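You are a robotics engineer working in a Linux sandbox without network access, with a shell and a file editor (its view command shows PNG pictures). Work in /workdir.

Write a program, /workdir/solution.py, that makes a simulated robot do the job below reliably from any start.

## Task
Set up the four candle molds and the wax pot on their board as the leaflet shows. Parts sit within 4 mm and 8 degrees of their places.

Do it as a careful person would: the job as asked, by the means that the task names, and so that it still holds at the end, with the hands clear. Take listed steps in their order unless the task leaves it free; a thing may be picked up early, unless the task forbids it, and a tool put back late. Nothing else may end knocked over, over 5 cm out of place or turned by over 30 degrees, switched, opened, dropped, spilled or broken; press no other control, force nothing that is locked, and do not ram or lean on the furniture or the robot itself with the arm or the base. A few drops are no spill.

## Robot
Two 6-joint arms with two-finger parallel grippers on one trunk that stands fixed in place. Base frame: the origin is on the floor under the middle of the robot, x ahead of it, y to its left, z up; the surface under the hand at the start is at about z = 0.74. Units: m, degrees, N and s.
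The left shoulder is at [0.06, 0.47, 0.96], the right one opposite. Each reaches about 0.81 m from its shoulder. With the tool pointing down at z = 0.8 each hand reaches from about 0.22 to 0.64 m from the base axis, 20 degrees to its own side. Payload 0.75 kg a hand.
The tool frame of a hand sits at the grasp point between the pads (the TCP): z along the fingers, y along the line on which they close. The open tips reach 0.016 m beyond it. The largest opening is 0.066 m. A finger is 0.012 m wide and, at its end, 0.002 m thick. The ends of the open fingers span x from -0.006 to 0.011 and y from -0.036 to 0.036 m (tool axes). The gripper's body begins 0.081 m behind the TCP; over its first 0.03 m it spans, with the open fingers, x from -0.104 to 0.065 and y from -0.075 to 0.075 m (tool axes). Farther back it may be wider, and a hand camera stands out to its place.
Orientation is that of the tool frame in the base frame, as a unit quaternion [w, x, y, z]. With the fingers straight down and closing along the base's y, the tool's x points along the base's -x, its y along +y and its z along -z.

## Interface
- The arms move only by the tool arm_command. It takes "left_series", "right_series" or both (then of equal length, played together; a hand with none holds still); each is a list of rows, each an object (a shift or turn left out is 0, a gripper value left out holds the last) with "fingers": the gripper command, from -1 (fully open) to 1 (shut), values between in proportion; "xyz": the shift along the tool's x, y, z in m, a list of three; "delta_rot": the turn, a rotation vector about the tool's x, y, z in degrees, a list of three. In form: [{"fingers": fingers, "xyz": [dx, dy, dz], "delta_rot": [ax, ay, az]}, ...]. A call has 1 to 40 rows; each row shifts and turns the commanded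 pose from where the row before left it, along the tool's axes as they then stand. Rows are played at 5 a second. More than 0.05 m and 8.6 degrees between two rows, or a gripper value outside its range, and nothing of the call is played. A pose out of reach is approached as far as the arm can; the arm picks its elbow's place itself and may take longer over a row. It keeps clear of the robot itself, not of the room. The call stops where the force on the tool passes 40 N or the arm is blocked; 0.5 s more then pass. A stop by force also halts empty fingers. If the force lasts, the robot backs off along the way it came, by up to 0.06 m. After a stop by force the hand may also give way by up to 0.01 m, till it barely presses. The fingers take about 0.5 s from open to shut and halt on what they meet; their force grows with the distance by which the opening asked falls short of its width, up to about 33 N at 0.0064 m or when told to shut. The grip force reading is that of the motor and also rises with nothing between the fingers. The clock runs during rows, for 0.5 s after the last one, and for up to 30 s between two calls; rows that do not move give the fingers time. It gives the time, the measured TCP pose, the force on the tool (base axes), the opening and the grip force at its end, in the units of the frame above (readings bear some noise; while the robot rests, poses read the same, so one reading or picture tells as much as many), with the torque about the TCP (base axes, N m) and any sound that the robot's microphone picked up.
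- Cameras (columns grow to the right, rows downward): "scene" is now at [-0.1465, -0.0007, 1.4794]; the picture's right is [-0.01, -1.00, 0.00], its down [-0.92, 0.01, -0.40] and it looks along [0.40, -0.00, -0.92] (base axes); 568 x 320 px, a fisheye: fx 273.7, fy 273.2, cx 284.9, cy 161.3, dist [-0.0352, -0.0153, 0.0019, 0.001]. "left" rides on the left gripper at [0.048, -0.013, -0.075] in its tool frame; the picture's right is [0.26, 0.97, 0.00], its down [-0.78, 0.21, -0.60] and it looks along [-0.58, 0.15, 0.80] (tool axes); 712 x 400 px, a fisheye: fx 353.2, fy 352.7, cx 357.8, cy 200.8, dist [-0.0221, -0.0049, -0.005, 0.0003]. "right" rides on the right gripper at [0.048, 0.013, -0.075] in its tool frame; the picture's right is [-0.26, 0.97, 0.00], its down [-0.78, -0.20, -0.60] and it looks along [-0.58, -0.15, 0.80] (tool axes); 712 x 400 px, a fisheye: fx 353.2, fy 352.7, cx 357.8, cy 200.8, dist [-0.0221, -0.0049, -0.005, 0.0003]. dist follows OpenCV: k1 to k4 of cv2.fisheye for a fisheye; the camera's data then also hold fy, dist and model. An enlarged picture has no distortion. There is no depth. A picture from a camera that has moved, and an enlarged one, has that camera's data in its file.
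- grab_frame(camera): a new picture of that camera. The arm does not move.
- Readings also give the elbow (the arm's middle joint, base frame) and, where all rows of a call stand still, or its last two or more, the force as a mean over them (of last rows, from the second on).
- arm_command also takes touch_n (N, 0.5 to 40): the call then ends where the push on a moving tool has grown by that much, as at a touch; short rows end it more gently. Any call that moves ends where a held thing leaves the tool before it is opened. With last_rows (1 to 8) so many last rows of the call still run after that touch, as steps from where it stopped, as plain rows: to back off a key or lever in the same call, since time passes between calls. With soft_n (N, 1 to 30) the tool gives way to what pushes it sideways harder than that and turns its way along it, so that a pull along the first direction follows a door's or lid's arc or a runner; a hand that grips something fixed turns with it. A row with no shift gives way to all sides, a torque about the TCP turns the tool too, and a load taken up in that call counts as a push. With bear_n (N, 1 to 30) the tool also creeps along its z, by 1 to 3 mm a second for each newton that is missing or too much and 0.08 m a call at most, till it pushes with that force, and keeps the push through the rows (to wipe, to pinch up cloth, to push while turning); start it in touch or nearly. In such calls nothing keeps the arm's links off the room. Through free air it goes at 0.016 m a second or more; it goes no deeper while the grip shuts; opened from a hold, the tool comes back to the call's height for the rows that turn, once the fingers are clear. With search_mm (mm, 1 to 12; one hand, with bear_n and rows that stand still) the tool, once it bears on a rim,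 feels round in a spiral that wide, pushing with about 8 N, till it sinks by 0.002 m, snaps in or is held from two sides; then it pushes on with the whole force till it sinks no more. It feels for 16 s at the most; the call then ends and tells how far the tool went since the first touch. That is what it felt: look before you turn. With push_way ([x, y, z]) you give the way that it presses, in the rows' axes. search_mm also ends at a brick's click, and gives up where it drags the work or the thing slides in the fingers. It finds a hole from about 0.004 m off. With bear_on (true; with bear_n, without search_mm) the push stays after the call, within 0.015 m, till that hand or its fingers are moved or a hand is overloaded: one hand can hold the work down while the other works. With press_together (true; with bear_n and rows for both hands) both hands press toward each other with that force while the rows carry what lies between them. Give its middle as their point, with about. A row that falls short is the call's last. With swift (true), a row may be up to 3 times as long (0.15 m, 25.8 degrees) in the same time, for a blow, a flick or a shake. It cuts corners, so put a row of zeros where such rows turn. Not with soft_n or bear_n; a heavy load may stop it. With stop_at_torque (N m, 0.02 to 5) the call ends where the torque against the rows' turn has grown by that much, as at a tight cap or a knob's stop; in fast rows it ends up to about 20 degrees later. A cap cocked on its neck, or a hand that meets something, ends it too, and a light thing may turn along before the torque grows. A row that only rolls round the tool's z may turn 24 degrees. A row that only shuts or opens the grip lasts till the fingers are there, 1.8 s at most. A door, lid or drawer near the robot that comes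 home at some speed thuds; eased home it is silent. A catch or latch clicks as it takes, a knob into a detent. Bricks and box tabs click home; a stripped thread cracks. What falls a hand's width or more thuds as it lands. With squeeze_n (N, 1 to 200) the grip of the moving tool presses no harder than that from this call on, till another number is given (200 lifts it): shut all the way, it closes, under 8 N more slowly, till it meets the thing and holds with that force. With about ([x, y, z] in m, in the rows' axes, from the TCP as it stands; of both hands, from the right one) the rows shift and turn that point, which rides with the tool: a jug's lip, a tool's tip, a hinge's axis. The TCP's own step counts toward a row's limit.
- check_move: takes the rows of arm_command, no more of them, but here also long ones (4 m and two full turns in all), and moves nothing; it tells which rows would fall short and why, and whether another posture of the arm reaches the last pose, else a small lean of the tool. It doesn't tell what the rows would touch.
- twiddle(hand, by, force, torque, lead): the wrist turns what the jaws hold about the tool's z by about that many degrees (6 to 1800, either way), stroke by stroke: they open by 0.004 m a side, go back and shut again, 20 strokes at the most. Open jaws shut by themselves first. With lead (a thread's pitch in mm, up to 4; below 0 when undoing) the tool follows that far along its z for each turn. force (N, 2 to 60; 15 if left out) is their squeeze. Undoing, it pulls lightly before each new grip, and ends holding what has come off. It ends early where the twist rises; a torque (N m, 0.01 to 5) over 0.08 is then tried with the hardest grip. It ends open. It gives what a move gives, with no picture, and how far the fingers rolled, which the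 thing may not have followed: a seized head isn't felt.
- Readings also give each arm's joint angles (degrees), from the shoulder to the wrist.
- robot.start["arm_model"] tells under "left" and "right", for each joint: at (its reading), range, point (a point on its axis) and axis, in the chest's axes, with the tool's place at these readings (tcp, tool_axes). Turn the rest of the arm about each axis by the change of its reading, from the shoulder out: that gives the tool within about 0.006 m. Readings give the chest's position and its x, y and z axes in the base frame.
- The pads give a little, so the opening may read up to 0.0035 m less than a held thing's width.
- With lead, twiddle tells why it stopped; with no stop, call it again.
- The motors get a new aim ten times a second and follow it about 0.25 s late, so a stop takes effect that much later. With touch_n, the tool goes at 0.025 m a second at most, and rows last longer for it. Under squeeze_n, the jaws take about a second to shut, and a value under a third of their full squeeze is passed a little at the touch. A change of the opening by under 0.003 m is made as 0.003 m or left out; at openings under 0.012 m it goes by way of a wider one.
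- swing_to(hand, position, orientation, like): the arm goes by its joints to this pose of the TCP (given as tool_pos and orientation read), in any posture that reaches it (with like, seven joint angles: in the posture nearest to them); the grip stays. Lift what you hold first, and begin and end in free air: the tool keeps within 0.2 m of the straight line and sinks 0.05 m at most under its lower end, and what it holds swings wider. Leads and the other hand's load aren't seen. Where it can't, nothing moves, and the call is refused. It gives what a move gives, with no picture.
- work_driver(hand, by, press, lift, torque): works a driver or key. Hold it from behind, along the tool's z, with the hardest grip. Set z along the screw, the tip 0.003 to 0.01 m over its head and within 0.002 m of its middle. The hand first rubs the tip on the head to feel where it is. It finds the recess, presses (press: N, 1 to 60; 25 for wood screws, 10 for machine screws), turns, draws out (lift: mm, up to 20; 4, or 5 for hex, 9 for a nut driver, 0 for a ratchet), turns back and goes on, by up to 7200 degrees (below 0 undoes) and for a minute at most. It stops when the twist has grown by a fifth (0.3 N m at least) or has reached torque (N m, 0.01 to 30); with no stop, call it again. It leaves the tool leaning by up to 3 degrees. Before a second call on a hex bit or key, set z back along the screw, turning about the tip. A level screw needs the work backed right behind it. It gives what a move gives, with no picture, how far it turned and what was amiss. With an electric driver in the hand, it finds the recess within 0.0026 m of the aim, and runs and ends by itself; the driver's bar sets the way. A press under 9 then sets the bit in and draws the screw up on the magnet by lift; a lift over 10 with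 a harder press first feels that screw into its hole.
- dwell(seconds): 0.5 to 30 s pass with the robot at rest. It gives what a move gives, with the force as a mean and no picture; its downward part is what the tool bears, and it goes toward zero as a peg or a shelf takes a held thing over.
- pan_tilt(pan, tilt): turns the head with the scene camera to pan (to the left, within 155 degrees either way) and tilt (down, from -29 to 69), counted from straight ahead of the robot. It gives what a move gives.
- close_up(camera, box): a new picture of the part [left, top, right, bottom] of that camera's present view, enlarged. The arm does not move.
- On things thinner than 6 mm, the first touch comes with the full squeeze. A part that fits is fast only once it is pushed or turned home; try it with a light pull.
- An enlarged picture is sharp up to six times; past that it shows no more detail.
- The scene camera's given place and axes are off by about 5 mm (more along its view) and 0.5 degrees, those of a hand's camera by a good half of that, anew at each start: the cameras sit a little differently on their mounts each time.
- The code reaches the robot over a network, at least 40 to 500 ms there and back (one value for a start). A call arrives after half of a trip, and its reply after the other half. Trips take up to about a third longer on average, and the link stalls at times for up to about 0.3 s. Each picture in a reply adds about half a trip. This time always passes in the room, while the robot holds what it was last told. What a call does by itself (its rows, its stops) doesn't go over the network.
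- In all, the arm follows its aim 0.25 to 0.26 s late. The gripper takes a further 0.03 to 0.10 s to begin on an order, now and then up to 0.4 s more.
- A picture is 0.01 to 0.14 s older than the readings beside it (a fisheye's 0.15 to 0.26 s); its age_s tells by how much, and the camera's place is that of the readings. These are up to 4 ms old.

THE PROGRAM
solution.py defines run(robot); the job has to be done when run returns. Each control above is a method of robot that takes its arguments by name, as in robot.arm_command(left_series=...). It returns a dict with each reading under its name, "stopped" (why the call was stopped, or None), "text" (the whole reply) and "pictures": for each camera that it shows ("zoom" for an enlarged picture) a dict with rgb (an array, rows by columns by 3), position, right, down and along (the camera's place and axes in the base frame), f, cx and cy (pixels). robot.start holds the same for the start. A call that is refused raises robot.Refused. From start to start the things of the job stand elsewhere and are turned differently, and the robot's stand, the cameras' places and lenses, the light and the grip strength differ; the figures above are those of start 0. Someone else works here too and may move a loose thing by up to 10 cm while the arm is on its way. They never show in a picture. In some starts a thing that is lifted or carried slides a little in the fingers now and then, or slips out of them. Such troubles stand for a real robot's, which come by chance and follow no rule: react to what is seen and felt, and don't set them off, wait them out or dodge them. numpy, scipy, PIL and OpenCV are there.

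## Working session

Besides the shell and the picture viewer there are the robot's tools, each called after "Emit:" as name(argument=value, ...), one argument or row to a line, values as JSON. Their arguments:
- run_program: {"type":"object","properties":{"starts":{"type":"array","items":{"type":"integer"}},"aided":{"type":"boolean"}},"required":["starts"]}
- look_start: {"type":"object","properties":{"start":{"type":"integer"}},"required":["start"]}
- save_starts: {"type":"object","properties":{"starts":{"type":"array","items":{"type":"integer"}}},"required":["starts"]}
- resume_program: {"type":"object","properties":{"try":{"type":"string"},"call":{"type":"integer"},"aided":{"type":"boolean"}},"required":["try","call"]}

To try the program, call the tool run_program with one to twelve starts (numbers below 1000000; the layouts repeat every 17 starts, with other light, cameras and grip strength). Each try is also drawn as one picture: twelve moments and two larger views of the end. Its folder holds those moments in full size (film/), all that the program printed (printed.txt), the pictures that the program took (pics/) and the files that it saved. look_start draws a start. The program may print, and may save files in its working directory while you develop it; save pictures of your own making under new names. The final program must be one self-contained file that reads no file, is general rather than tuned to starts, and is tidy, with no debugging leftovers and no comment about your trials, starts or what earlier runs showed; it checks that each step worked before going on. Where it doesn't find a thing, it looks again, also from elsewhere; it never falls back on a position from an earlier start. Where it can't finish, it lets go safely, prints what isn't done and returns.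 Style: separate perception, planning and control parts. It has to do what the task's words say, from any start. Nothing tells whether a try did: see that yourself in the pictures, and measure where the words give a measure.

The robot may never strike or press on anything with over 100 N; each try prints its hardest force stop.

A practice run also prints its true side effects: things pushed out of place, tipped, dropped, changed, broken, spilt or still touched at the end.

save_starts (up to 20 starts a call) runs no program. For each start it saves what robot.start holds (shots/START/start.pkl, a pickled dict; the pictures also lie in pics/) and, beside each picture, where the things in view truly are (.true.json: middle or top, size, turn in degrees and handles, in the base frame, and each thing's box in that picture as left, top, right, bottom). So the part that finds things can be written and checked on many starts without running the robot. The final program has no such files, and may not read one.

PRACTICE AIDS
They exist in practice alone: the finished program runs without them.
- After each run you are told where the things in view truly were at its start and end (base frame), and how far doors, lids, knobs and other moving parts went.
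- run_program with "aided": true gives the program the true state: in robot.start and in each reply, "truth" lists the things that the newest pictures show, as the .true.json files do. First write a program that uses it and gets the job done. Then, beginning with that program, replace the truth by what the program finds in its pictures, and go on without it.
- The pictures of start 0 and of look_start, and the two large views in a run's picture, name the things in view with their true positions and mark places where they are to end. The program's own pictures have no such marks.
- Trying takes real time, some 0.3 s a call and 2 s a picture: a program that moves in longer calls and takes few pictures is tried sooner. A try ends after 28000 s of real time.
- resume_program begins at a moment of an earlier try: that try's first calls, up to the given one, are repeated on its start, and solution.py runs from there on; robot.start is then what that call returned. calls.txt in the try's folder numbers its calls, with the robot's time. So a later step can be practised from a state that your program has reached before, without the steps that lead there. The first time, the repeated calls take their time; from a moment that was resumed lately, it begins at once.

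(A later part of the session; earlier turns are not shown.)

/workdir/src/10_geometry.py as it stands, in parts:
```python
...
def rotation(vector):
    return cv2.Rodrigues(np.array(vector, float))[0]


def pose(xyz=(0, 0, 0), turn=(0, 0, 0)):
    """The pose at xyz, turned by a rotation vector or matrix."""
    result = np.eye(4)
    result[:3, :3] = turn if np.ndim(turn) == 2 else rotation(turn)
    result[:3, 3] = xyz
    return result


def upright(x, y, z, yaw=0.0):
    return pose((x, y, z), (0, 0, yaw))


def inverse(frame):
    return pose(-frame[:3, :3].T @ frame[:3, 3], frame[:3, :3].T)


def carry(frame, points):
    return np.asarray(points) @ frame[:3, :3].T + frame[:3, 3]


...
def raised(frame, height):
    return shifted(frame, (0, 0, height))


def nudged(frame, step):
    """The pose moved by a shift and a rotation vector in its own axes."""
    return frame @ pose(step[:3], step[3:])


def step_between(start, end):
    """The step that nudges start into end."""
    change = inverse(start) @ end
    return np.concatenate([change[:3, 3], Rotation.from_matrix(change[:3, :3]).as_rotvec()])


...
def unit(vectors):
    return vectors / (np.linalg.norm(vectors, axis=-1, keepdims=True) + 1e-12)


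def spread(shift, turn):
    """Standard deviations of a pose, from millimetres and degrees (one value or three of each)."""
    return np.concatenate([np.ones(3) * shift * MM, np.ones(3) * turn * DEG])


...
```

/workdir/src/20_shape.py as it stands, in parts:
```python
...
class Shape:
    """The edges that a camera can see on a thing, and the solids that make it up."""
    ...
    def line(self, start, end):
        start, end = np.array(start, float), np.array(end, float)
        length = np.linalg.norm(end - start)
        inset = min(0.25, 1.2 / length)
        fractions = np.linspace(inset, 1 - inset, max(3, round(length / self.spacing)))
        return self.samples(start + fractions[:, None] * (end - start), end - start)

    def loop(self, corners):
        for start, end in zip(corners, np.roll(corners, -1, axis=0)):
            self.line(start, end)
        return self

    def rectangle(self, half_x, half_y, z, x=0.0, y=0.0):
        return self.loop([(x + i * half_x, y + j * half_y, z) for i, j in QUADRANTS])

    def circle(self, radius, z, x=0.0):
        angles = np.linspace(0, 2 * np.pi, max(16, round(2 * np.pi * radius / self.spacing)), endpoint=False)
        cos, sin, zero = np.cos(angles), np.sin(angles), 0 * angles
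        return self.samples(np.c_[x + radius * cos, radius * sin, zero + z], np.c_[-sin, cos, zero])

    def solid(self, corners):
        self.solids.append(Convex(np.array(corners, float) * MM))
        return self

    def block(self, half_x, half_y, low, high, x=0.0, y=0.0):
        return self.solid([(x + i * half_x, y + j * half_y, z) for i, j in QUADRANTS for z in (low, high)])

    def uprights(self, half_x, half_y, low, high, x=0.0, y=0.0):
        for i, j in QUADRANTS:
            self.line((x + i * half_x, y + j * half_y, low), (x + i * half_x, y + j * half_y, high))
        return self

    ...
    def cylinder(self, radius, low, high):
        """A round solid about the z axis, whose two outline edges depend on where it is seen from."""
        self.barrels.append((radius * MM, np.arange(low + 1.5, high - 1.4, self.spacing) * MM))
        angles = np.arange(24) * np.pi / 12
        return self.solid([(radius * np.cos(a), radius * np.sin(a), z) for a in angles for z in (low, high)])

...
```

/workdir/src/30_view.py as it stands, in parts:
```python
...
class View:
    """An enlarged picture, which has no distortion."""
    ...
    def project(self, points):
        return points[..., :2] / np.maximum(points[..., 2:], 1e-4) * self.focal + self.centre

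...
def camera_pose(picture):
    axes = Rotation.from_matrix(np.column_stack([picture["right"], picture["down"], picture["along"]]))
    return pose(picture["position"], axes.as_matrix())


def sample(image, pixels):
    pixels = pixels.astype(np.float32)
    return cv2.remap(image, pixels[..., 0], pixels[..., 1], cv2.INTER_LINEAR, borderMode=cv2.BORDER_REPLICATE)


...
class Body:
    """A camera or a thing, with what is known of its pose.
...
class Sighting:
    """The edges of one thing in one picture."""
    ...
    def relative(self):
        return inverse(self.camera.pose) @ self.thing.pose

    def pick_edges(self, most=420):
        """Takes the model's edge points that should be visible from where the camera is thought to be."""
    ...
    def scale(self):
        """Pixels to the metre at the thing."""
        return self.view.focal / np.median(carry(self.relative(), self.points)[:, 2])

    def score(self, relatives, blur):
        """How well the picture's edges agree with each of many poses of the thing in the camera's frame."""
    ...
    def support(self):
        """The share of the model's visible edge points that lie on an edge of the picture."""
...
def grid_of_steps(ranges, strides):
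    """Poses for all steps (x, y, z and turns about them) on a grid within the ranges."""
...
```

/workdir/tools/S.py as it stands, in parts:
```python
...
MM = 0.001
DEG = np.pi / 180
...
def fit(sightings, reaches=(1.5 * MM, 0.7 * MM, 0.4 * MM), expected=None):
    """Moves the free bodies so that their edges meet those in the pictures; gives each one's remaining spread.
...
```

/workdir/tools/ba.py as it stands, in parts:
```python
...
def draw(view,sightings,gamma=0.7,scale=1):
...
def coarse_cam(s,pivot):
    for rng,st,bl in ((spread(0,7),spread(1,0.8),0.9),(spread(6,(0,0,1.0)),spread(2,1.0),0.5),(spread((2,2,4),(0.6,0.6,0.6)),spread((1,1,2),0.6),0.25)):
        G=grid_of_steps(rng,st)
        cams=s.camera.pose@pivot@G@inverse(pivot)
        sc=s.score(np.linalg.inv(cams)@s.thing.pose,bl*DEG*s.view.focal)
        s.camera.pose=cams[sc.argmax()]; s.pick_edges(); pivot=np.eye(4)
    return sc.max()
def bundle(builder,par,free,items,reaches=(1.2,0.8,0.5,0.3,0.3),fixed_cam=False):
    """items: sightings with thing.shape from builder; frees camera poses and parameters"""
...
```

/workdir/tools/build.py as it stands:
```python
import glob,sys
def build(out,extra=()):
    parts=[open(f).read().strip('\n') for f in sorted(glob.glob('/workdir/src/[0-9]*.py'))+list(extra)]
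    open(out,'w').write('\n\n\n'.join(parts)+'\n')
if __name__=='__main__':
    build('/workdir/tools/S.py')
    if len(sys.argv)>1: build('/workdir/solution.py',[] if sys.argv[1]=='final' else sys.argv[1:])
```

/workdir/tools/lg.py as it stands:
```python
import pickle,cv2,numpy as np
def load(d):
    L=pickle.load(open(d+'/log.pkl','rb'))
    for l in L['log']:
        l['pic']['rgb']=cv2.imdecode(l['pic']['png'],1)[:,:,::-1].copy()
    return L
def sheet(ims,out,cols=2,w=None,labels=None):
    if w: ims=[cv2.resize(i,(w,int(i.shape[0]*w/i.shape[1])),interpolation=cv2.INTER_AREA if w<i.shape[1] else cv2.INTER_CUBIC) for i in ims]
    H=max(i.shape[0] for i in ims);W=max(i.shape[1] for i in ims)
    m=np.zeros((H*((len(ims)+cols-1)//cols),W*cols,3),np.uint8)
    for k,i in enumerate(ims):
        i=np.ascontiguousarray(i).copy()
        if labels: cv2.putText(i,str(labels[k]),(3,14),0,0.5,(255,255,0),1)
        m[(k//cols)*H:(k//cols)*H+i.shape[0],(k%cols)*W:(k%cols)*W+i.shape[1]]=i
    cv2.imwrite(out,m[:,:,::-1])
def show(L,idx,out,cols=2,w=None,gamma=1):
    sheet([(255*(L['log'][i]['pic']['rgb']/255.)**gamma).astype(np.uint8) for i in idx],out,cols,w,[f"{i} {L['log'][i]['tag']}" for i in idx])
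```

View /workdir/view/a.png

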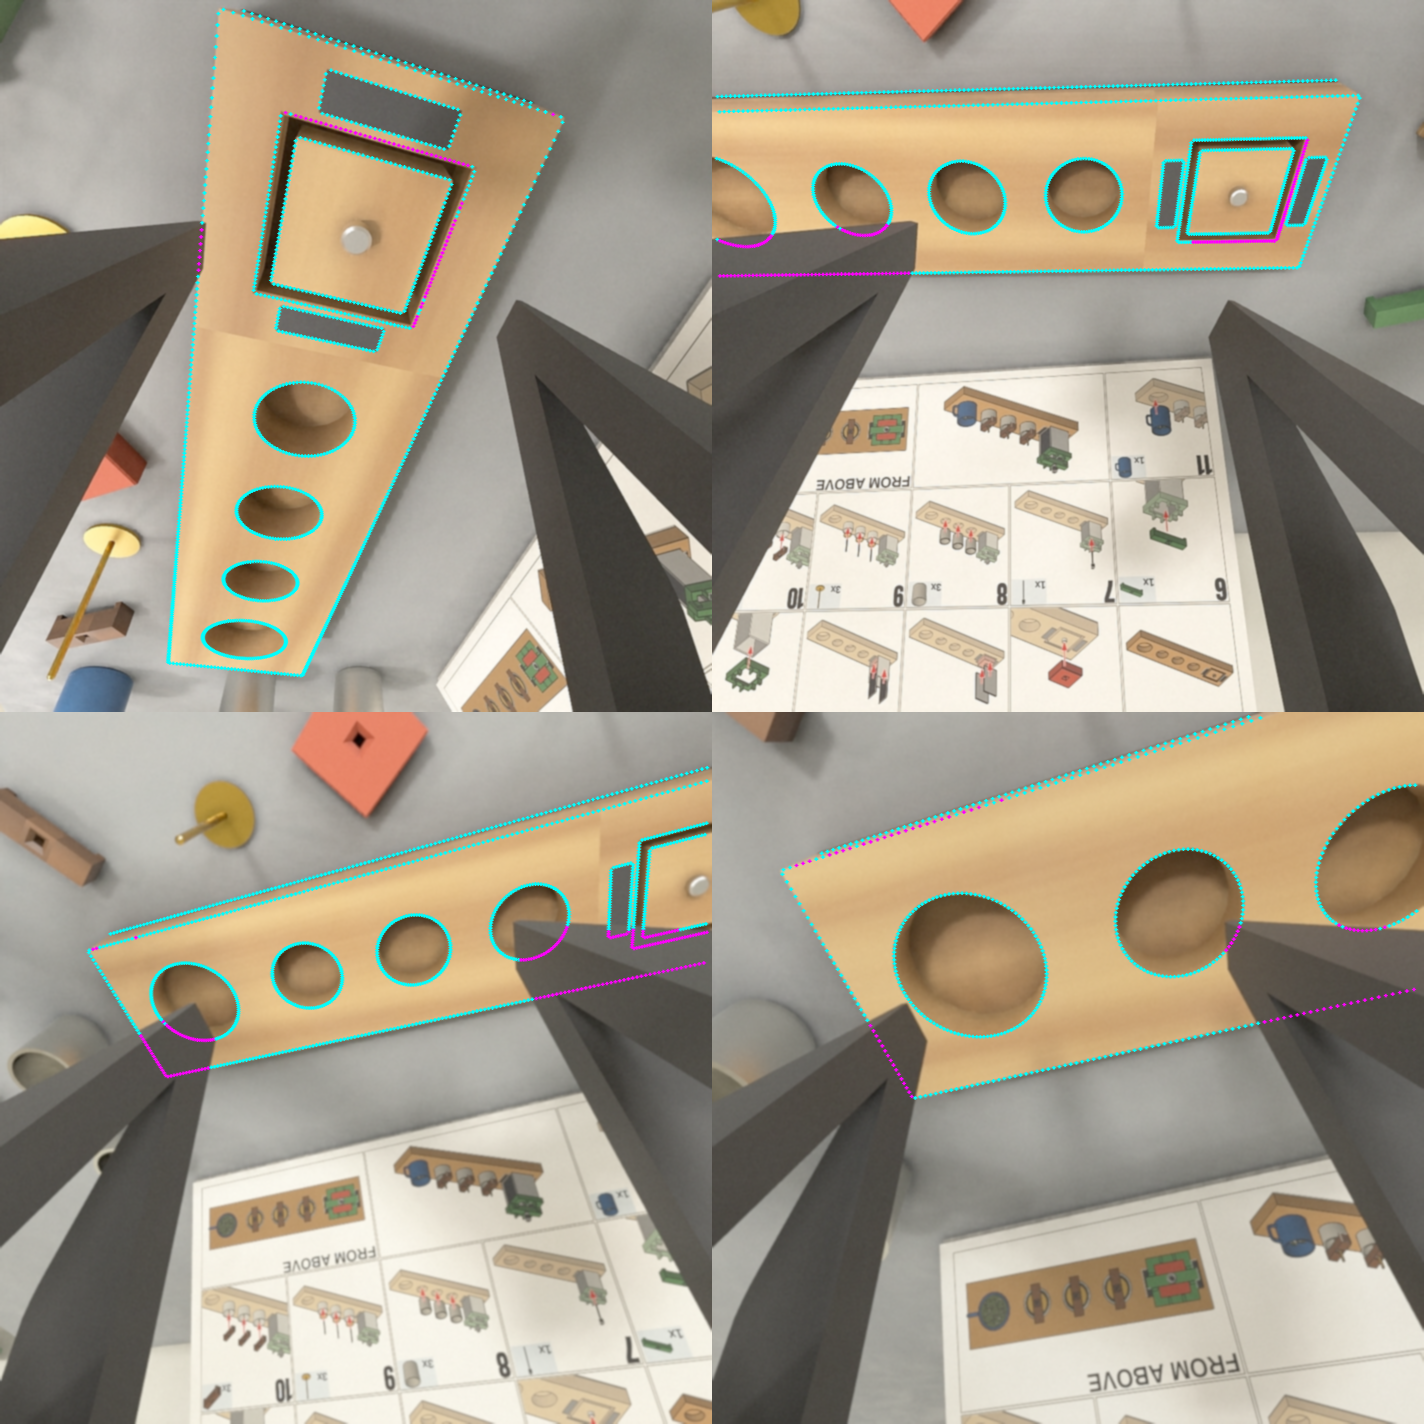

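```bash
cd /workdir/tools; cat > t2.py <<'EOF'
from ba import *
import time,pickle
L=load('../runs/006_start1')
def poly(s,r,z,x,n,ph=0):
    a=(np.arange(n)+ph)*2*np.pi/n
    sp=s.spacing;s.spacing=3
    s.loop(np.c_[x+r*np.cos(a),r*np.sin(a),0*a+z]);s.spacing=sp
def board_shape(p):
    s=Shape(None,2.5);H=30
    s.rectangle(200,50,H).rectangle(200,50,p['base']).rectangle(200-p['inset'],50-p['inset'],p['zero']).block(200,50,0,H-2.5)
    s.spacing=1.5
    px=p['px']
    s.rectangle(p['g'],p['g'],H,px).rectangle(p['isl'],p['isl'],H+p['iz'],px)
    if p['both']:
        s.rectangle(p['g2'],p['g2'],H-p['gz'],px)
        for g in (-1,1):
            s.block(p['g'],5,H-2.4,H,px,g*(p['g']+5));s.block(5,p['g'],H-2.4,H,px+g*(p['g']+5),0)
    s.circle(p['sr'],H+p['sh'],px)
    for g in (-1,1): s.rectangle(p['mw'],p['ml'],H+p['mz'],px+g*p['mx'])
    for k in range(3): poly(s,p['r'],H,p['x0']+k*p['dx'],16,p['ph'])
    poly(s,p['R'],H,p['X'],16,p['ph'])
    return s
for ph in (0,0.5):
  par=dict(base=1.5,inset=0,zero=0,px=-150,g=30.7,isl=24.8,iz=0,g2=29.7,gz=1,both=1,sr=3.5,sh=4,mw=5.5,ml=20,mz=0.2,mx=38.5,r=22.3,x0=-62,dx=68,R=28.7,X=152,ph=ph)
  board=Body(upright(0.503,-0.039,0.74,-92*DEG),board_shape(par))
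  items=[];idx=list(range(15))+[27,28,29,30,31]
  for i in idx:
    l=L['log'][i];v=View(l['pic']);cam=Body(v.read_pose.copy(),spread=spread(20,5))
    s=Sighting(v,cam,board)
    if i<12 and i%2: cam.pose=items[-1].camera.pose.copy()
    else: board.shape.colour='wood';coarse_cam(s,np.eye(4))
    fit([s],reaches=(2*MM,1.5*MM,0.7*MM))
    items.append(s)
  par=bundle(board_shape,par,[k for k in par if k not in('both','ph')],items,reaches=(1,0.8,0.5,0.3,0.2,0.2))
  print([round(s.support(),2) for s in items])
  if ph==0: pickle.dump({i:s.camera.pose for i,s in zip(idx,items)},open('cams006.pkl','wb'));sheet([draw(s.view,[s]) for s in (items[1],items[9])],'../view/a.png',2)
EOF
python3 t2.py
```

```text
{'base': 1.29, 'inset': 0.39, 'zero': -1.25, 'px': -149.98, 'g': 30.57, 'isl': 24.95, 'iz': -0.32, 'g2': 29.55, 'gz': 1.01, 'both': 1.0, 'sr': 3.64, 'sh': 3.98, 'mw': 5.58, 'ml': 20.06, 'mz': 0.13, 'mx': 38.51, 'r': 22.35, 'x0': -62.1, 'dx': 67.92, 'R': 28.78, 'X': 151.6, 'ph': 0.0}
sd {'base': 0.05, 'inset': 0.07, 'zero': 0.23, 'px': 0.02, 'g': 0.01, 'isl': 0.01, 'iz': 0.01, 'g2': 0.01, 'gz': 0.01, 'sr': 0.05, 'sh': 0.07, 'mw': 0.01, 'ml': 0.01, 'mz': 0.02, 'mx': 0.01, 'r': 0.02, 'x0': 0.04, 'dx': 0.03, 'R': 0.03, 'X': 0.07}
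[0.94, 0.98, 0.8, 0.98, 0.93, 0.97, 0.76, 0.94, 0.94, 0.98, 0.82, 0.98, 0.95, 0.95, 0.9, 0.81, 0.62, 0.91, 0.77, 0.79]
{'base': 1.3, 'inset': 0.38, 'zero': -1.21, 'px': -149.98, 'g': 30.57, 'isl': 24.95, 'iz': -0.32, 'g2': 29.55, 'gz': 1.01, 'both': 1.0, 'sr': 3.64, 'sh': 3.98, 'mw': 5.58, 'ml': 20.06, 'mz': 0.13, 'mx': 38.51, 'r': 22.34, 'x0': -62.1, 'dx': 67.91, 'R': 28.8, 'X': 151.61, 'ph': 0.5}
sd {'base': 0.05, 'inset': 0.07, 'zero': 0.24, 'px': 0.02, 'g': 0.01, 'isl': 0.01, 'iz': 0.01, 'g2': 0.01, 'gz': 0.01, 'sr': 0.05, 'sh': 0.07, 'mw': 0.01, 'ml': 0.01, 'mz': 0.02, 'mx': 0.01, 'r': 0.02, 'x0': 0.04, 'dx': 0.03, 'R': 0.03, 'X': 0.07}
[0.93, 0.98, 0.81, 0.97, 0.93, 0.97, 0.76, 0.93, 0.94, 0.98, 0.81, 0.98, 0.95, 0.95, 0.9, 0.81, 0.62, 0.91, 0.78, 0.79]
```

View /workdir/view/a.png

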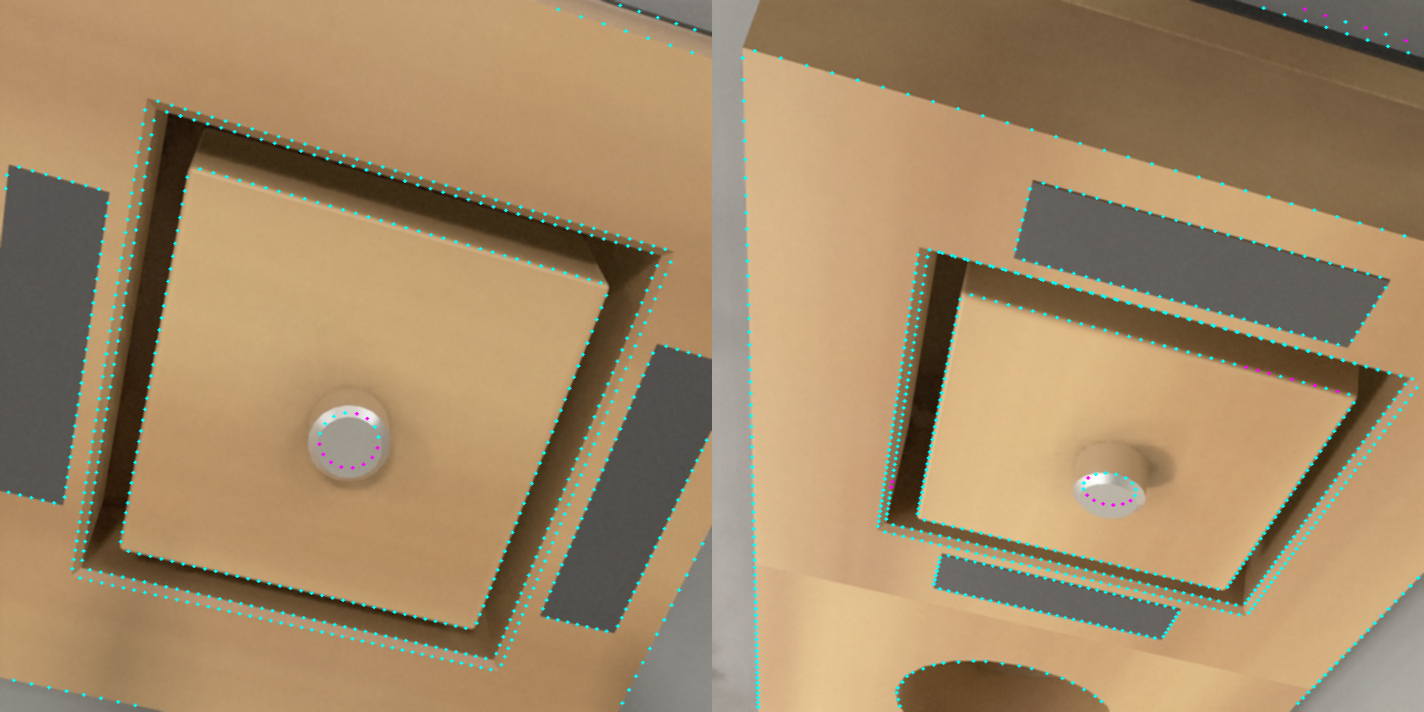

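```bash
cd /workdir/tools; cat > t3.py <<'EOF'
from ba import *
import time,pickle
L=load('../runs/006_start1')
def board_shape(p):
    s=Shape(None,2.5);H=26
    s.rectangle(200,50,H).rectangle(200,50,p['base']).rectangle(200,50,p['zero']).block(200,50,0,H-2.5)
    s.line((-200,-50,p['seam']),(-200,50,p['seam']))
    s.spacing=1.5
    px=p['px']
    s.rectangle(p['g'],p['g'],H,px).rectangle(p['isl'],p['isl'],H+p['iz'],px)
    s.rectangle(p['g2'],p['g2'],H-p['gz'],px)
    for g in (-1,1):
        s.block(p['g'],5,H-2.4,H,px,g*(p['g']+5));s.block(5,p['g'],H-2.4,H,px+g*(p['g']+5),0)
    s.circle(p['sr'],H+p['sh'],px)
    for g in (-1,1): s.rectangle(p['mw'],p['ml'],H+p['mz'],px+g*p['mx'])
    for k in range(3): s.circle(p['r'],H,p['x0']+k*p['dx'])
    s.circle(p['R'],H,p['X'])
    return s
par=dict(base=1.5,zero=0,seam=7,px=-150,g=30.6,isl=24.9,iz=-0.3,g2=29.6,gz=1,sr=3.8,sh=8,mw=5.5,ml=20,mz=0.2,mx=38.5,r=22.1,x0=-62,dx=68,R=28.5,X=152)
cams=pickle.load(open('cams006.pkl','rb'))
board=Body(upright(0.503,-0.039,0.74,-92*DEG),board_shape(par))
items=[Sighting(View(L['log'][i]['pic']),Body(raised(c,-0.004),spread=spread(20,5)),board) for i,c in cams.items()]
par=bundle(board_shape,par,list(par),items,reaches=(0.8,0.5,0.3,0.2,0.2))
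print([round(s.support(),2) for s in items])
pickle.dump({i:s.camera.pose for i,s in zip(cams,items)},open('cams006b.pkl','wb'))
def rect(s,o,ex,ey,w,h,k):
    u,v=np.meshgrid(np.arange(w*k)/k,np.arange(h*k)/k)
    P=(np.array(o)+u[...,None]*np.array(ex)+v[...,None]*np.array(ey))*MM
    im=sample(s.view.rgb,s.view.project(carry(s.relative(),P)))
    return (255*(im/255)**0.7).astype(np.uint8)
a=rect(items[18],(50,-35,26),(1,0,0),(0,1,0),140,70,5)
b=rect(items[8],(-200,-55,30),(0,1,0),(0,0,-1),110,35,6)
for z in range(0,35,5): cv2.line(b,(0,z*6),(20,z*6),(255,0,0),1)
c=draw(items[9].view,[items[9]])[:400]
sheet([a,b,c],'../view/a.png',2)
EOF
python3 t3.py
```

```text
{'base': 0.08, 'zero': -0.09, 'seam': 6.13, 'px': -149.97, 'g': 30.57, 'isl': 24.94, 'iz': -0.3, 'g2': 29.55, 'gz': 0.99, 'sr': 3.93, 'sh': 6.26, 'mw': 5.58, 'ml': 20.05, 'mz': 0.15, 'mx': 38.51, 'r': 22.09, 'x0': -62.01, 'dx': 68.12, 'R': 28.38, 'X': 152.08}
sd {'base': 0.07, 'zero': 0.05, 'seam': 0.05, 'px': 0.02, 'g': 0.01, 'isl': 0.01, 'iz': 0.01, 'g2': 0.01, 'gz': 0.01, 'sr': 0.03, 'sh': 0.09, 'mw': 0.01, 'ml': 0.01, 'mz': 0.02, 'mx': 0.01, 'r': 0.01, 'x0': 0.03, 'dx': 0.02, 'R': 0.02, 'X': 0.05}
[0.93, 1.0, 0.79, 0.99, 0.94, 0.99, 0.76, 0.95, 0.97, 1.0, 0.85, 1.0, 0.95, 0.94, 0.89, 0.83, 0.67, 0.93, 0.83, 0.83]
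```

View /workdir/view/a.png

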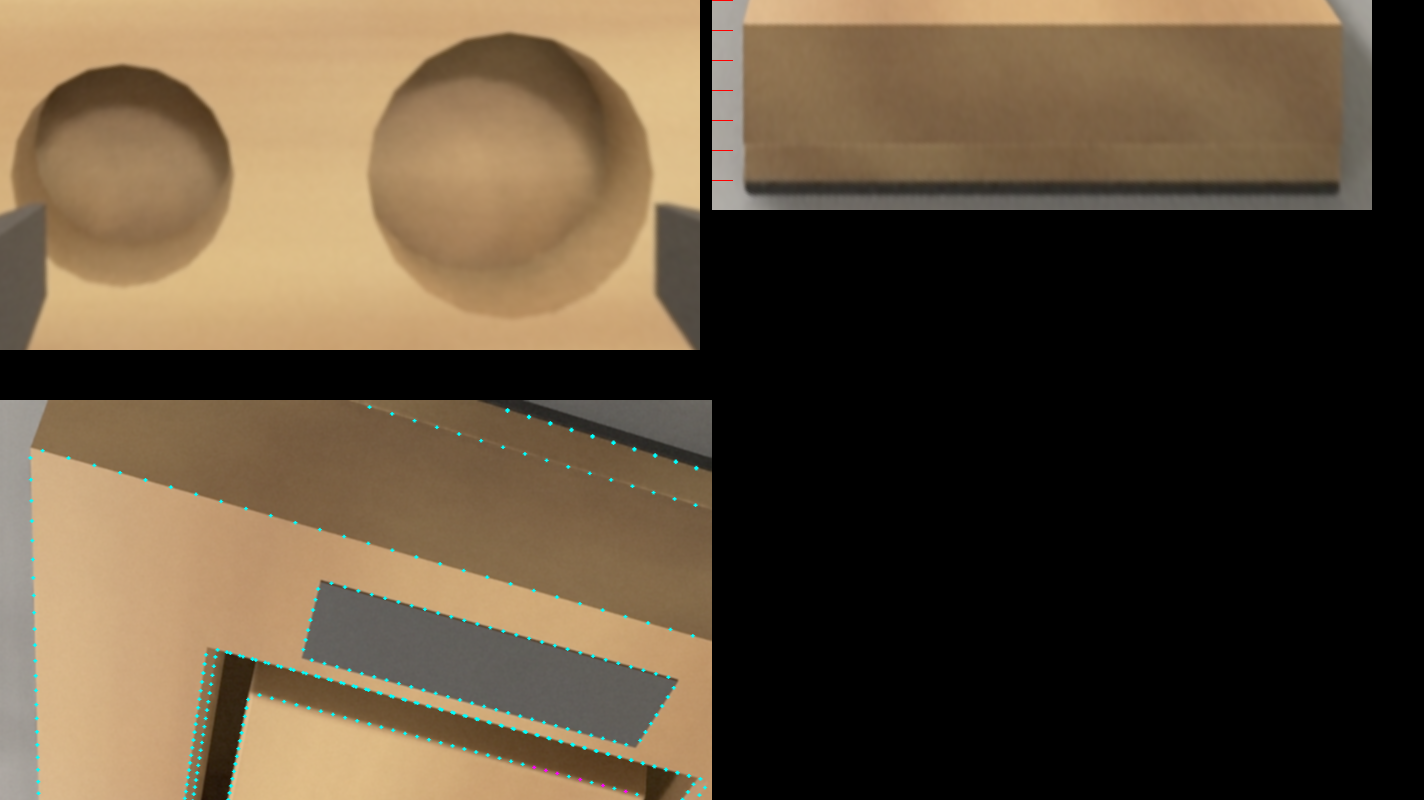

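```bash
cd /workdir/tools; cat > t4.py <<'EOF'
from ba import *
import time,pickle,sys
L=load('../runs/006_start1')
def seal(p):
    s=Shape('red',1.2);h=p['h'];c=p['c']
    s.rectangle(h,h,0).rectangle(h,h,16-p['cz']).uprights(h,h,0,16-c).rectangle(h-c,h-c,16).block(h,h,0,16-p['cz'])
    s.rectangle(p['f'],p['f'],16).rectangle(p['o'],p['o'],16-p['fz'])
    return s
def collar(p):
    s=Shape('green',1.2);h=p['h'];i=p['i'];H=p['H']
    s.rectangle(h,h,0).rectangle(h,h,H).uprights(h,h,0,H).rectangle(i,i,H)
    for g in (-1,1):
        s.block(h,(h-i)/2,0,H,0,g*(h+i)/2).block((h-i)/2,h,0,H,g*(h+i)/2,0)
        for k in (-1,1):
            s.rectangle(p['ll'],p['lw'],p['T'],g*p['lx'],k*p['ly']).uprights(p['ll'],p['lw'],H,p['T'],g*p['lx'],k*p['ly']).block(p['ll'],p['lw'],H,p['T'],g*p['lx'],k*p['ly'])
            s.rectangle(p['lw'],p['ll'],p['T'],k*p['ly'],g*p['lx']).uprights(p['lw'],p['ll'],H,p['T'],k*p['ly'],g*p['lx']).block(p['lw'],p['ll'],H,p['T'],k*p['ly'],g*p['lx'])
    return s
def beam(col):
  def f(p):
    s=Shape(col,1.2);l=p['l'];w=p['w'];u=p['u'];i=p['i']
    s.rectangle(l,w,18).uprights(l,w,0,18).block(l,w,u,18).rectangle(p['f'],p['f'],18).rectangle(p['o'],p['o'],18-p['fz'])
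    for g in (-1,1):
        s.line((-i,g*w,u),(i,g*w,u)).rectangle((l-i)/2,w,0,g*(l+i)/2).block((l-i)/2,w,0,u+1,g*(l+i)/2)
        for k in(-1,1): s.line((g*i,k*w,0),(g*i,k*w,u))
    return s
  return f
def pin(p):
    s=Shape('brass',1.2)
    return s.circle(p['R'],p['t']).circle(p['R'],0).cylinder(p['R'],0,p['t']).cylinder(p['r'],p['t'],80-p['c']).circle(p['r'],80-p['c'])
def mold(p):
    s=Shape(None,1.5)
    s.circle(p['R'],50).circle(p['i'],50).circle(p['b'],p['bz'])
    s.barrels.append((p['b']*MM,np.arange(3,5)*MM));a=np.arange(24)*np.pi/12
    s.solid([(r*np.cos(t),r*np.sin(t),z) for t in a for r,z in((p['b'],0),(p['R'],50))])
    return s
def pot(p):
    s=Shape('blue',1.5)
    s.circle(p['R'],p['H']).circle(p['i'],p['H']).circle(p['R'],p['bz']).cylinder(p['R'],0,p['H'])
    return s
def longpin(p):
    s=Shape(None,1.2)
    s.cylinder(p['r'],p['low'],p['k']).cylinder(p['R'],p['k'],115-p['c']).circle(p['R'],115-p['c']).circle(p['R']-p['c'],115).circle(p['R'],p['k'])
    return s
J=dict(seal=(seal,dict(h=24.5,c=1,cz=1,f=5,o=2.5,fz=2.5),[18,19],(0.393,-0.047,-55),'c cz f o fz h'),
 collar=(collar,dict(h=34.5,i=23.5,H=16,T=23.6,ll=5,lw=2,lx=29.3,ly=10.5),[15,16,17],(0.354,0.15,56),'i H T ll lw lx ly'),
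 bridge=(beam('green'),dict(l=40,w=8,u=6,i=35,f=5,o=2.5,fz=2.5),[25,26,20,21],(0.604,0.271,-76),'w u i f o fz'),
 bar=(beam('brown'),dict(l=29,w=8,u=6,i=24,f=5,o=2.5,fz=2.5),[34,35,36],(0.349,-0.451,83),'w u i f o fz'),
 pin=(pin,dict(R=17,t=2,r=2,c=1.5),[32,33],(0.405,-0.131,0),'t r c'),
 mold=(mold,dict(R=23,i=20,b=21.5,bz=0.5),[38],(0.488,-0.562,0),'i b'),
 pot=(pot,dict(R=27,i=24,H=70,bz=0.5),[39,40,41],(0.385,-0.355,0),'R i H'),
 longpin=(longpin,dict(R=7,r=2,c=1.5,k=99,low=25),[23,24],(0.349,0.328,0),'r c k'))
cams=pickle.load(open('cams006b.pkl','rb'))
corr={h:np.mean([step_between(View(L['log'][i]['pic']).read_pose,raised(c,0.002)) for i,c in cams.items() if L['log'][i]['cam']==h],0) for h in('left','right')}
ims=[]
for n in sys.argv[1:]:
    b,par,idx,(x,y,a),free=J[n]
    th=Body(upright(x,y,0.744 if n=='longpin' else 0.74,a*DEG),b(par));items=[]
    for i in idx:
        v=View(L['log'][i]['pic']);cam=Body(nudged(v.read_pose,corr[L['log'][i]['cam']]),spread=spread(5,1.0));s=Sighting(v,cam,th)
        for rng,st,bl in ((spread((24,24,8),(0,0,4)),spread((2,2,4),2),2),(spread((2,2,4),(0,0,2)),spread((.7,.7,2),1),0.8)):
            G=grid_of_steps(rng,st);C=cam.pose@G
            cam.pose=C[s.score(np.linalg.inv(C)@th.pose,bl*MM*s.scale()).argmax()];s.pick_edges()
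        fit([s]);items.append(s)
    print(n);bundle(b,par,free.split(),items,reaches=(3,2,2,1.2,0.8,0.5,0.3,0.3) if n in('pot','collar','longpin') else (1.2,0.8,0.5,0.3,0.3))
    print([round(s.support(),2) for s in items])
    for s in items[-2:] if n!='bridge' else items[1:2]:
        im=draw(s.view,[s]);lo=np.maximum(s.pixels.min(0)-20,0).astype(int);w=int((s.pixels.max(0)+20-lo).max())
        c=np.zeros((w,w,3),np.uint8);t=im[lo[1]:lo[1]+w,lo[0]:lo[0]+w];c[:t.shape[0],:t.shape[1]]=t;ims.append(c)
sheet(ims,'../view/a.png',4,390)
EOF
python3 t4.py seal collar bridge bar pin mold pot longpin
```

```text
seal
{'h': 24.6, 'c': 1.01, 'cz': 0.95, 'f': 4.91, 'o': 2.5, 'fz': 2.5}
sd {'c': 0.02, 'cz': 0.03, 'f': 0.08, 'o': 4.47, 'fz': 4.47, 'h': 0.08}
[0.92, 0.93]
collar
{'h': 34.5, 'i': 23.45, 'H': 14.01, 'T': 23.58, 'll': 4.7, 'lw': 1.84, 'lx': 29.45, 'ly': 10.57}
sd {'i': 0.01, 'H': 0.05, 'T': 0.06, 'll': 0.02, 'lw': 0.01, 'lx': 0.02, 'ly': 0.01}
[0.9, 0.94, 0.96]
bridge
{'l': 40.0, 'w': 7.99, 'u': 3.74, 'i': 35.02, 'f': 5.26, 'o': 2.5, 'fz': 2.5}
sd {'w': 0.01, 'u': 0.16, 'i': 0.12, 'f': 0.02, 'o': 4.47, 'fz': 4.47}
[0.99, 0.95, 0.84, 0.95]
bar
{'l': 29.0, 'w': 8.02, 'u': 3.97, 'i': 23.94, 'f': 5.28, 'o': 2.5, 'fz': 2.5}
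sd {'w': 0.01, 'u': 0.04, 'i': 0.05, 'f': 0.02, 'o': 4.47, 'fz': 4.47}
[1.0, 0.72, 1.0]
pin
{'R': 17.0, 't': 2.0, 'r': 1.94, 'c': 2.19}
sd {'t': 0.13, 'r': 0.01, 'c': 0.4}
[0.88, 0.89]
mold
{'R': 23.0, 'i': 20.1, 'b': 20.55, 'bz': 0.5}
sd {'i': 0.03, 'b': 0.09}
[0.97]
pot
{'R': 27.21, 'i': 24.22, 'H': 68.85, 'bz': 0.5}
sd {'R': 0.33, 'i': 0.29, 'H': 0.83}
[0.46, 0.87, 0.91]
longpin
{'R': 7.0, 'r': 1.92, 'c': 2.02, 'k': 98.57, 'low': 25.0}
sd {'r': 0.03, 'c': 0.04, 'k': 0.18}
[0.92, 0.91]
```

View /workdir/view/a.png

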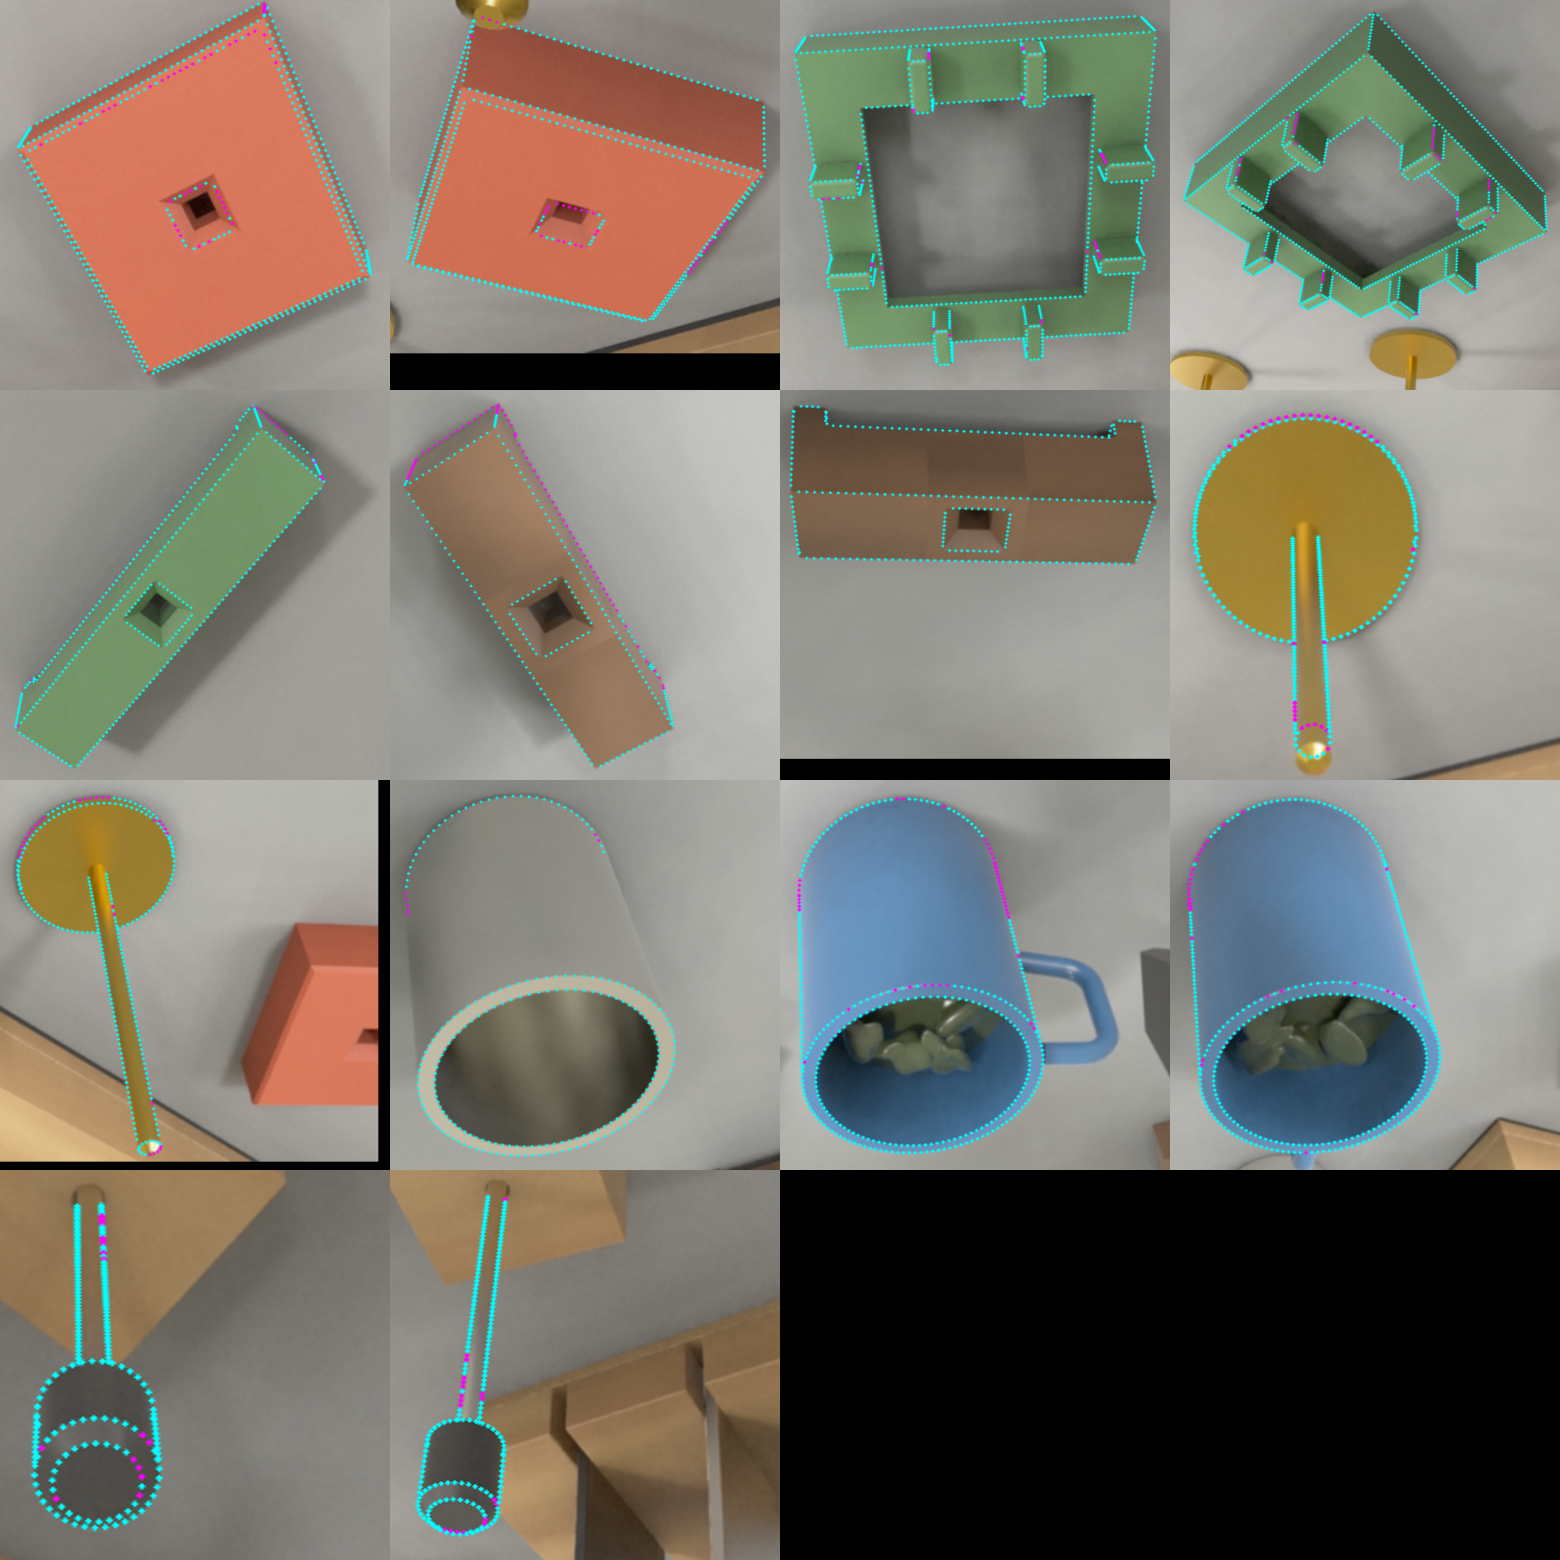

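```bash
cd /workdir/src; cat > 40_kin.py <<'EOF'
# ======================================================================================================================
# Kinematics
# ======================================================================================================================


def tool_pose(reply, side):
    w, x, y, z = reply[side + "_orientation"]
    return pose(reply[side + "_tool_pos"], Rotation.from_quat([x, y, z, w]).as_matrix())


class Chain:
    """The joints of one arm. Angles are in radians and leave out the joint that is locked."""

    def __init__(self, start, side):
        model = start["arm_model"][side]
        chest = pose(start["chest position"], np.array(start["chest axes"]).T)
        self.moving = [i for i, (low, high) in enumerate(model["range"]) if high > low]
        self.rest = np.array(model["at"])[self.moving] * DEG
        self.low, self.high = np.array(model["range"])[self.moving].T * DEG
        self.points = carry(chest, np.array(model["point"])[self.moving])
        self.axes = unit(np.array(model["axis"])[self.moving] @ chest[:3, :3].T)
        self.tool = chest @ pose(model["tcp"], Rotation.from_matrix(np.array(model["tool_axes"]).T).as_matrix())

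    def links(self, angles):
        """The tool's pose, and the joints' points and axes, at these angles."""
        frame, points, axes = np.eye(4), np.empty((6, 3)), np.empty((6, 3))
        for i, (point, axis, change) in enumerate(zip(self.points, self.axes, angles - self.rest)):
            points[i], axes[i] = frame[:3, :3] @ point + frame[:3, 3], frame[:3, :3] @ axis
            turn = rotation(axis * change)
            frame = frame @ pose(point - turn @ point, turn)
        return frame @ self.tool, points, axes

    def forward(self, angles):
        return self.links(angles)[0]

    def jacobian(self, angles):
        """The tool's pose, and how it shifts and turns in the base's axes with each joint."""
        tool, points, axes = self.links(angles)
        return tool, np.hstack([np.cross(axes, tool[:3, 3] - points), axes]).T
EOF
cd ../tools; python3 build.py; cat > t5.py <<'EOF'
from ba import *
L=load('../runs/006_start1')
for h in ('left','right'):
    c=Chain(L['start'],h)
    print(np.linalg.norm(np.diff(np.vstack([c.points,c.tool[:3,3]]),axis=0),axis=1))
    for l in L['log'][::2]:
        if l['cam']!=h: continue
        q=np.array(l['r'][h+'_joint angles'])[c.moving]*DEG
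        d=step_between(c.forward(q),tool_pose(l['r'],h)); v=View(l['pic'])
        m=inverse(tool_pose(l['r'],h))@v.read_pose
        print(q/DEG,d[:3]*1000,d[3:]/DEG,m[:3,3]*1000,Rotation.from_matrix(m[:3,:3]).as_rotvec()/DEG)
import pickle
for s in range(0,17,4):
    st=pickle.load(open(f'../shots/{s}/start.pkl','rb'))
    for h in ('left','right'):
        c=Chain(st,h);m=inverse(c.tool)@camera_pose(st['pictures'][h])
        print(s,h,c.forward(np.array([0,0,90,0,90,0])*DEG)[:3].ravel(),m[:3,3]*1000,Rotation.from_matrix(m[:3,:3]).as_rotvec()/DEG,st['pictures'][h]['f'])
EOF
python3 t5.py
```

```text
[0.048 0.306 0.2   0.1   0.105 0.095]
[39.6 51.6 50.1  0.4 78.8 39.7] [-0.425 -0.043  0.049] [ 0.024 -0.133 -0.093] [ 48.982 -12.908 -75.311] [-31.096 -23.843  72.582]
[38.7 51.5 50.2  0.2 79.2 -6.5] [-0.197 -0.463 -0.059] [ 0.016 -0.092 -0.061] [ 48.348 -13.44  -75.31 ] [-31.039 -23.918  72.621]
[ 38.   51.2  49.3  -0.1  79.7 -52.2] [-0.409 -0.457  0.405] [0.146 0.082 0.016] [ 47.981 -13.453 -74.841] [-31.165 -24.     72.5  ]
[  32.9   54.8   40.7    9.6   84.8 -103. ] [-0.878  0.39  -0.267] [ 0.018 -0.111 -0.032] [ 47.348 -13.094 -74.823] [-31.056 -24.015  72.508]
[ 24.   37.8  83.2  35.1  53.1 -86.3] [-0.701 -0.386  0.56 ] [0.066 0.035 0.063] [ 48.07  -13.412 -74.782] [-31.073 -24.044  72.387]
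[ 43.2  24.5 108.7 -33.5  14.3  43.7] [-0.033 -0.646  0.134] [ 0.034 -0.043  0.164] [ 48.306 -13.284 -75.155] [-31.078 -23.845  72.46 ]
[ 51.1  56.6  13.1  -5.  102.4  43.6] [ 0.322 -0.412 -0.01 ] [-0.018  0.089  0.084] [ 48.702 -13.255 -74.87 ] [-31.129 -23.98   72.401]
[ 50.4  56.3  17.   -3.3 101.3  32.3] [-0.031 -0.35   0.544] [0.004 0.134 0.055] [ 49.193 -13.302 -75.183] [-31.198 -23.931  72.442]
[ 48.6  24.3 102.3  -0.2  54.4  -1.5] [-0.195  0.013 -0.145] [-0.04   0.006  0.058] [ 48.159 -13.552 -74.938] [-31.01  -23.949  72.44 ]
[58.3 64.  16.4 -0.8 97.6 53.7] [-0.011 -0.155  0.28 ] [-0.066 -0.013  0.066] [ 48.896 -13.232 -75.107] [-31.101 -23.924  72.45 ]
[21.  12.8 96.6  0.1 70.3  4.6] [-0.487 -0.126 -0.207] [ 0.065 -0.041  0.029] [ 49.057 -13.595 -74.579] [-31.158 -23.916  72.49 ]
[ 31.3   8.6 102.4  -9.3  64.2  59.6] [ 0.183 -0.074 -0.423] [-0.044 -0.049 -0.025] [ 48.873 -12.78  -75.01 ] [-31.059 -23.921  72.48 ]
[  2.8 -21.3 142.1  21.6  50.7 -69.8] [-0.328 -0.065  0.094] [-0.005 -0.042  0.061] [ 48.238 -13.707 -75.085] [-30.969 -23.922  72.421]
[ 19.1  43.2  57.3  -0.3  79.7 -31.8] [-0.241  0.134 -0.142] [-0.01  -0.084  0.044] [ 48.218 -13.8   -74.969] [-31.039 -23.913  72.418]
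[0.048 0.306 0.2   0.1   0.105 0.095]
[44.1 41.5 45.4 -0.1 94.6 -0.6] [ 0.383 -0.251 -0.229] [-0.038 -0.076  0.106] [ 48.656  12.654 -74.658] [-25.663 -33.247 100.795]
[37.6 42.3 63.5  0.2 73.9 37.1] [-0.036 -0.522  0.072] [-0.127  0.05   0.075] [ 48.48   12.189 -74.703] [-25.586 -33.384 100.763]
[47.7 26.5 84.8 -0.5 67.3 48.1] [0.103 0.018 0.052] [-0.076 -0.049  0.105] [ 48.388  11.943 -74.72 ] [-25.575 -33.26  100.829]
[  4.4   5.  135.3  -0.6  39.7   5. ] [ 0.254 -0.148  0.231] [-0.04   0.072 -0.05 ] [ 48.225  12.058 -74.374] [-25.61  -33.34  100.821]
[   2.8  -10.   163.    86.3    2.9 -100.4] [ 0.489 -0.229 -0.434] [ 0.012 -0.069  0.06 ] [ 48.053  11.982 -74.363] [-25.606 -33.256 100.852]
[-30.6  16.  114.8  33.9  45.5 -94.4] [ 0.239  0.1   -0.234] [ 0.011 -0.036  0.028] [ 48.407  12.327 -74.549] [-25.671 -33.287 100.886]
[ 43.8   5.7 121.1 -23.4  57.1 107.4] [ 0.05  -0.207  0.096] [-0.015 -0.078 -0.056] [ 47.72   12.501 -74.665] [-25.51  -33.3   100.853]
0 left [-1.    -0.001  0.001  0.42  -0.001  1.    -0.     0.47  -0.001 -0.    -1.     1.06 ] [ 47.905 -12.46  -74.618] [-31.107 -24.01   72.462] 353.2
0 right [-1.     0.001  0.001  0.42   0.001  1.     0.    -0.47  -0.001  0.    -1.     1.06 ] [ 48.552  13.044 -74.487] [-25.632 -33.41  100.797] 353.2
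4 left [-1.    -0.001  0.001  0.42  -0.001  1.    -0.     0.47  -0.001 -0.    -1.     1.06 ] [ 47.315 -12.585 -75.119] [-31.121 -24.     72.472] 353.2
4 right [-1.     0.001  0.001  0.419  0.001  1.     0.    -0.47  -0.001  0.    -1.     1.06 ] [ 47.956  13.291 -74.63 ] [-25.655 -33.391 100.817] 353.2
8 left [-1.    -0.001  0.001  0.42  -0.001  1.    -0.     0.47  -0.001 -0.    -1.     1.06 ] [ 48.707 -12.276 -74.974] [-31.14  -23.919  72.435] 353.2
8 right [-1.     0.     0.001  0.42   0.     1.     0.    -0.47  -0.001  0.    -1.     1.06 ] [ 49.103  12.672 -74.68 ] [-25.65  -33.298 100.795] 353.2
12 left [-1.    -0.001  0.001  0.419 -0.001  1.     0.     0.47  -0.001  0.    -1.     1.06 ] [ 48.361 -13.185 -74.787] [-31.217 -23.944  72.479] 353.2
12 right [-1.     0.001  0.001  0.419  0.001  1.    -0.    -0.47  -0.001 -0.    -1.     1.06 ] [ 47.86   12.408 -74.497] [-25.739 -33.3   100.846] 353.2
16 left [-1.    -0.001  0.001  0.42  -0.001  1.    -0.     0.47  -0.001 -0.    -1.     1.06 ] [ 48.083 -12.375 -74.824] [-31.243 -23.993  72.347] 353.2
16 right [-1.     0.     0.001  0.42   0.     1.     0.    -0.47  -0.001  0.    -1.     1.06 ] [ 48.799  12.702 -74.669] [-25.757 -33.322 100.747] 353.2
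```

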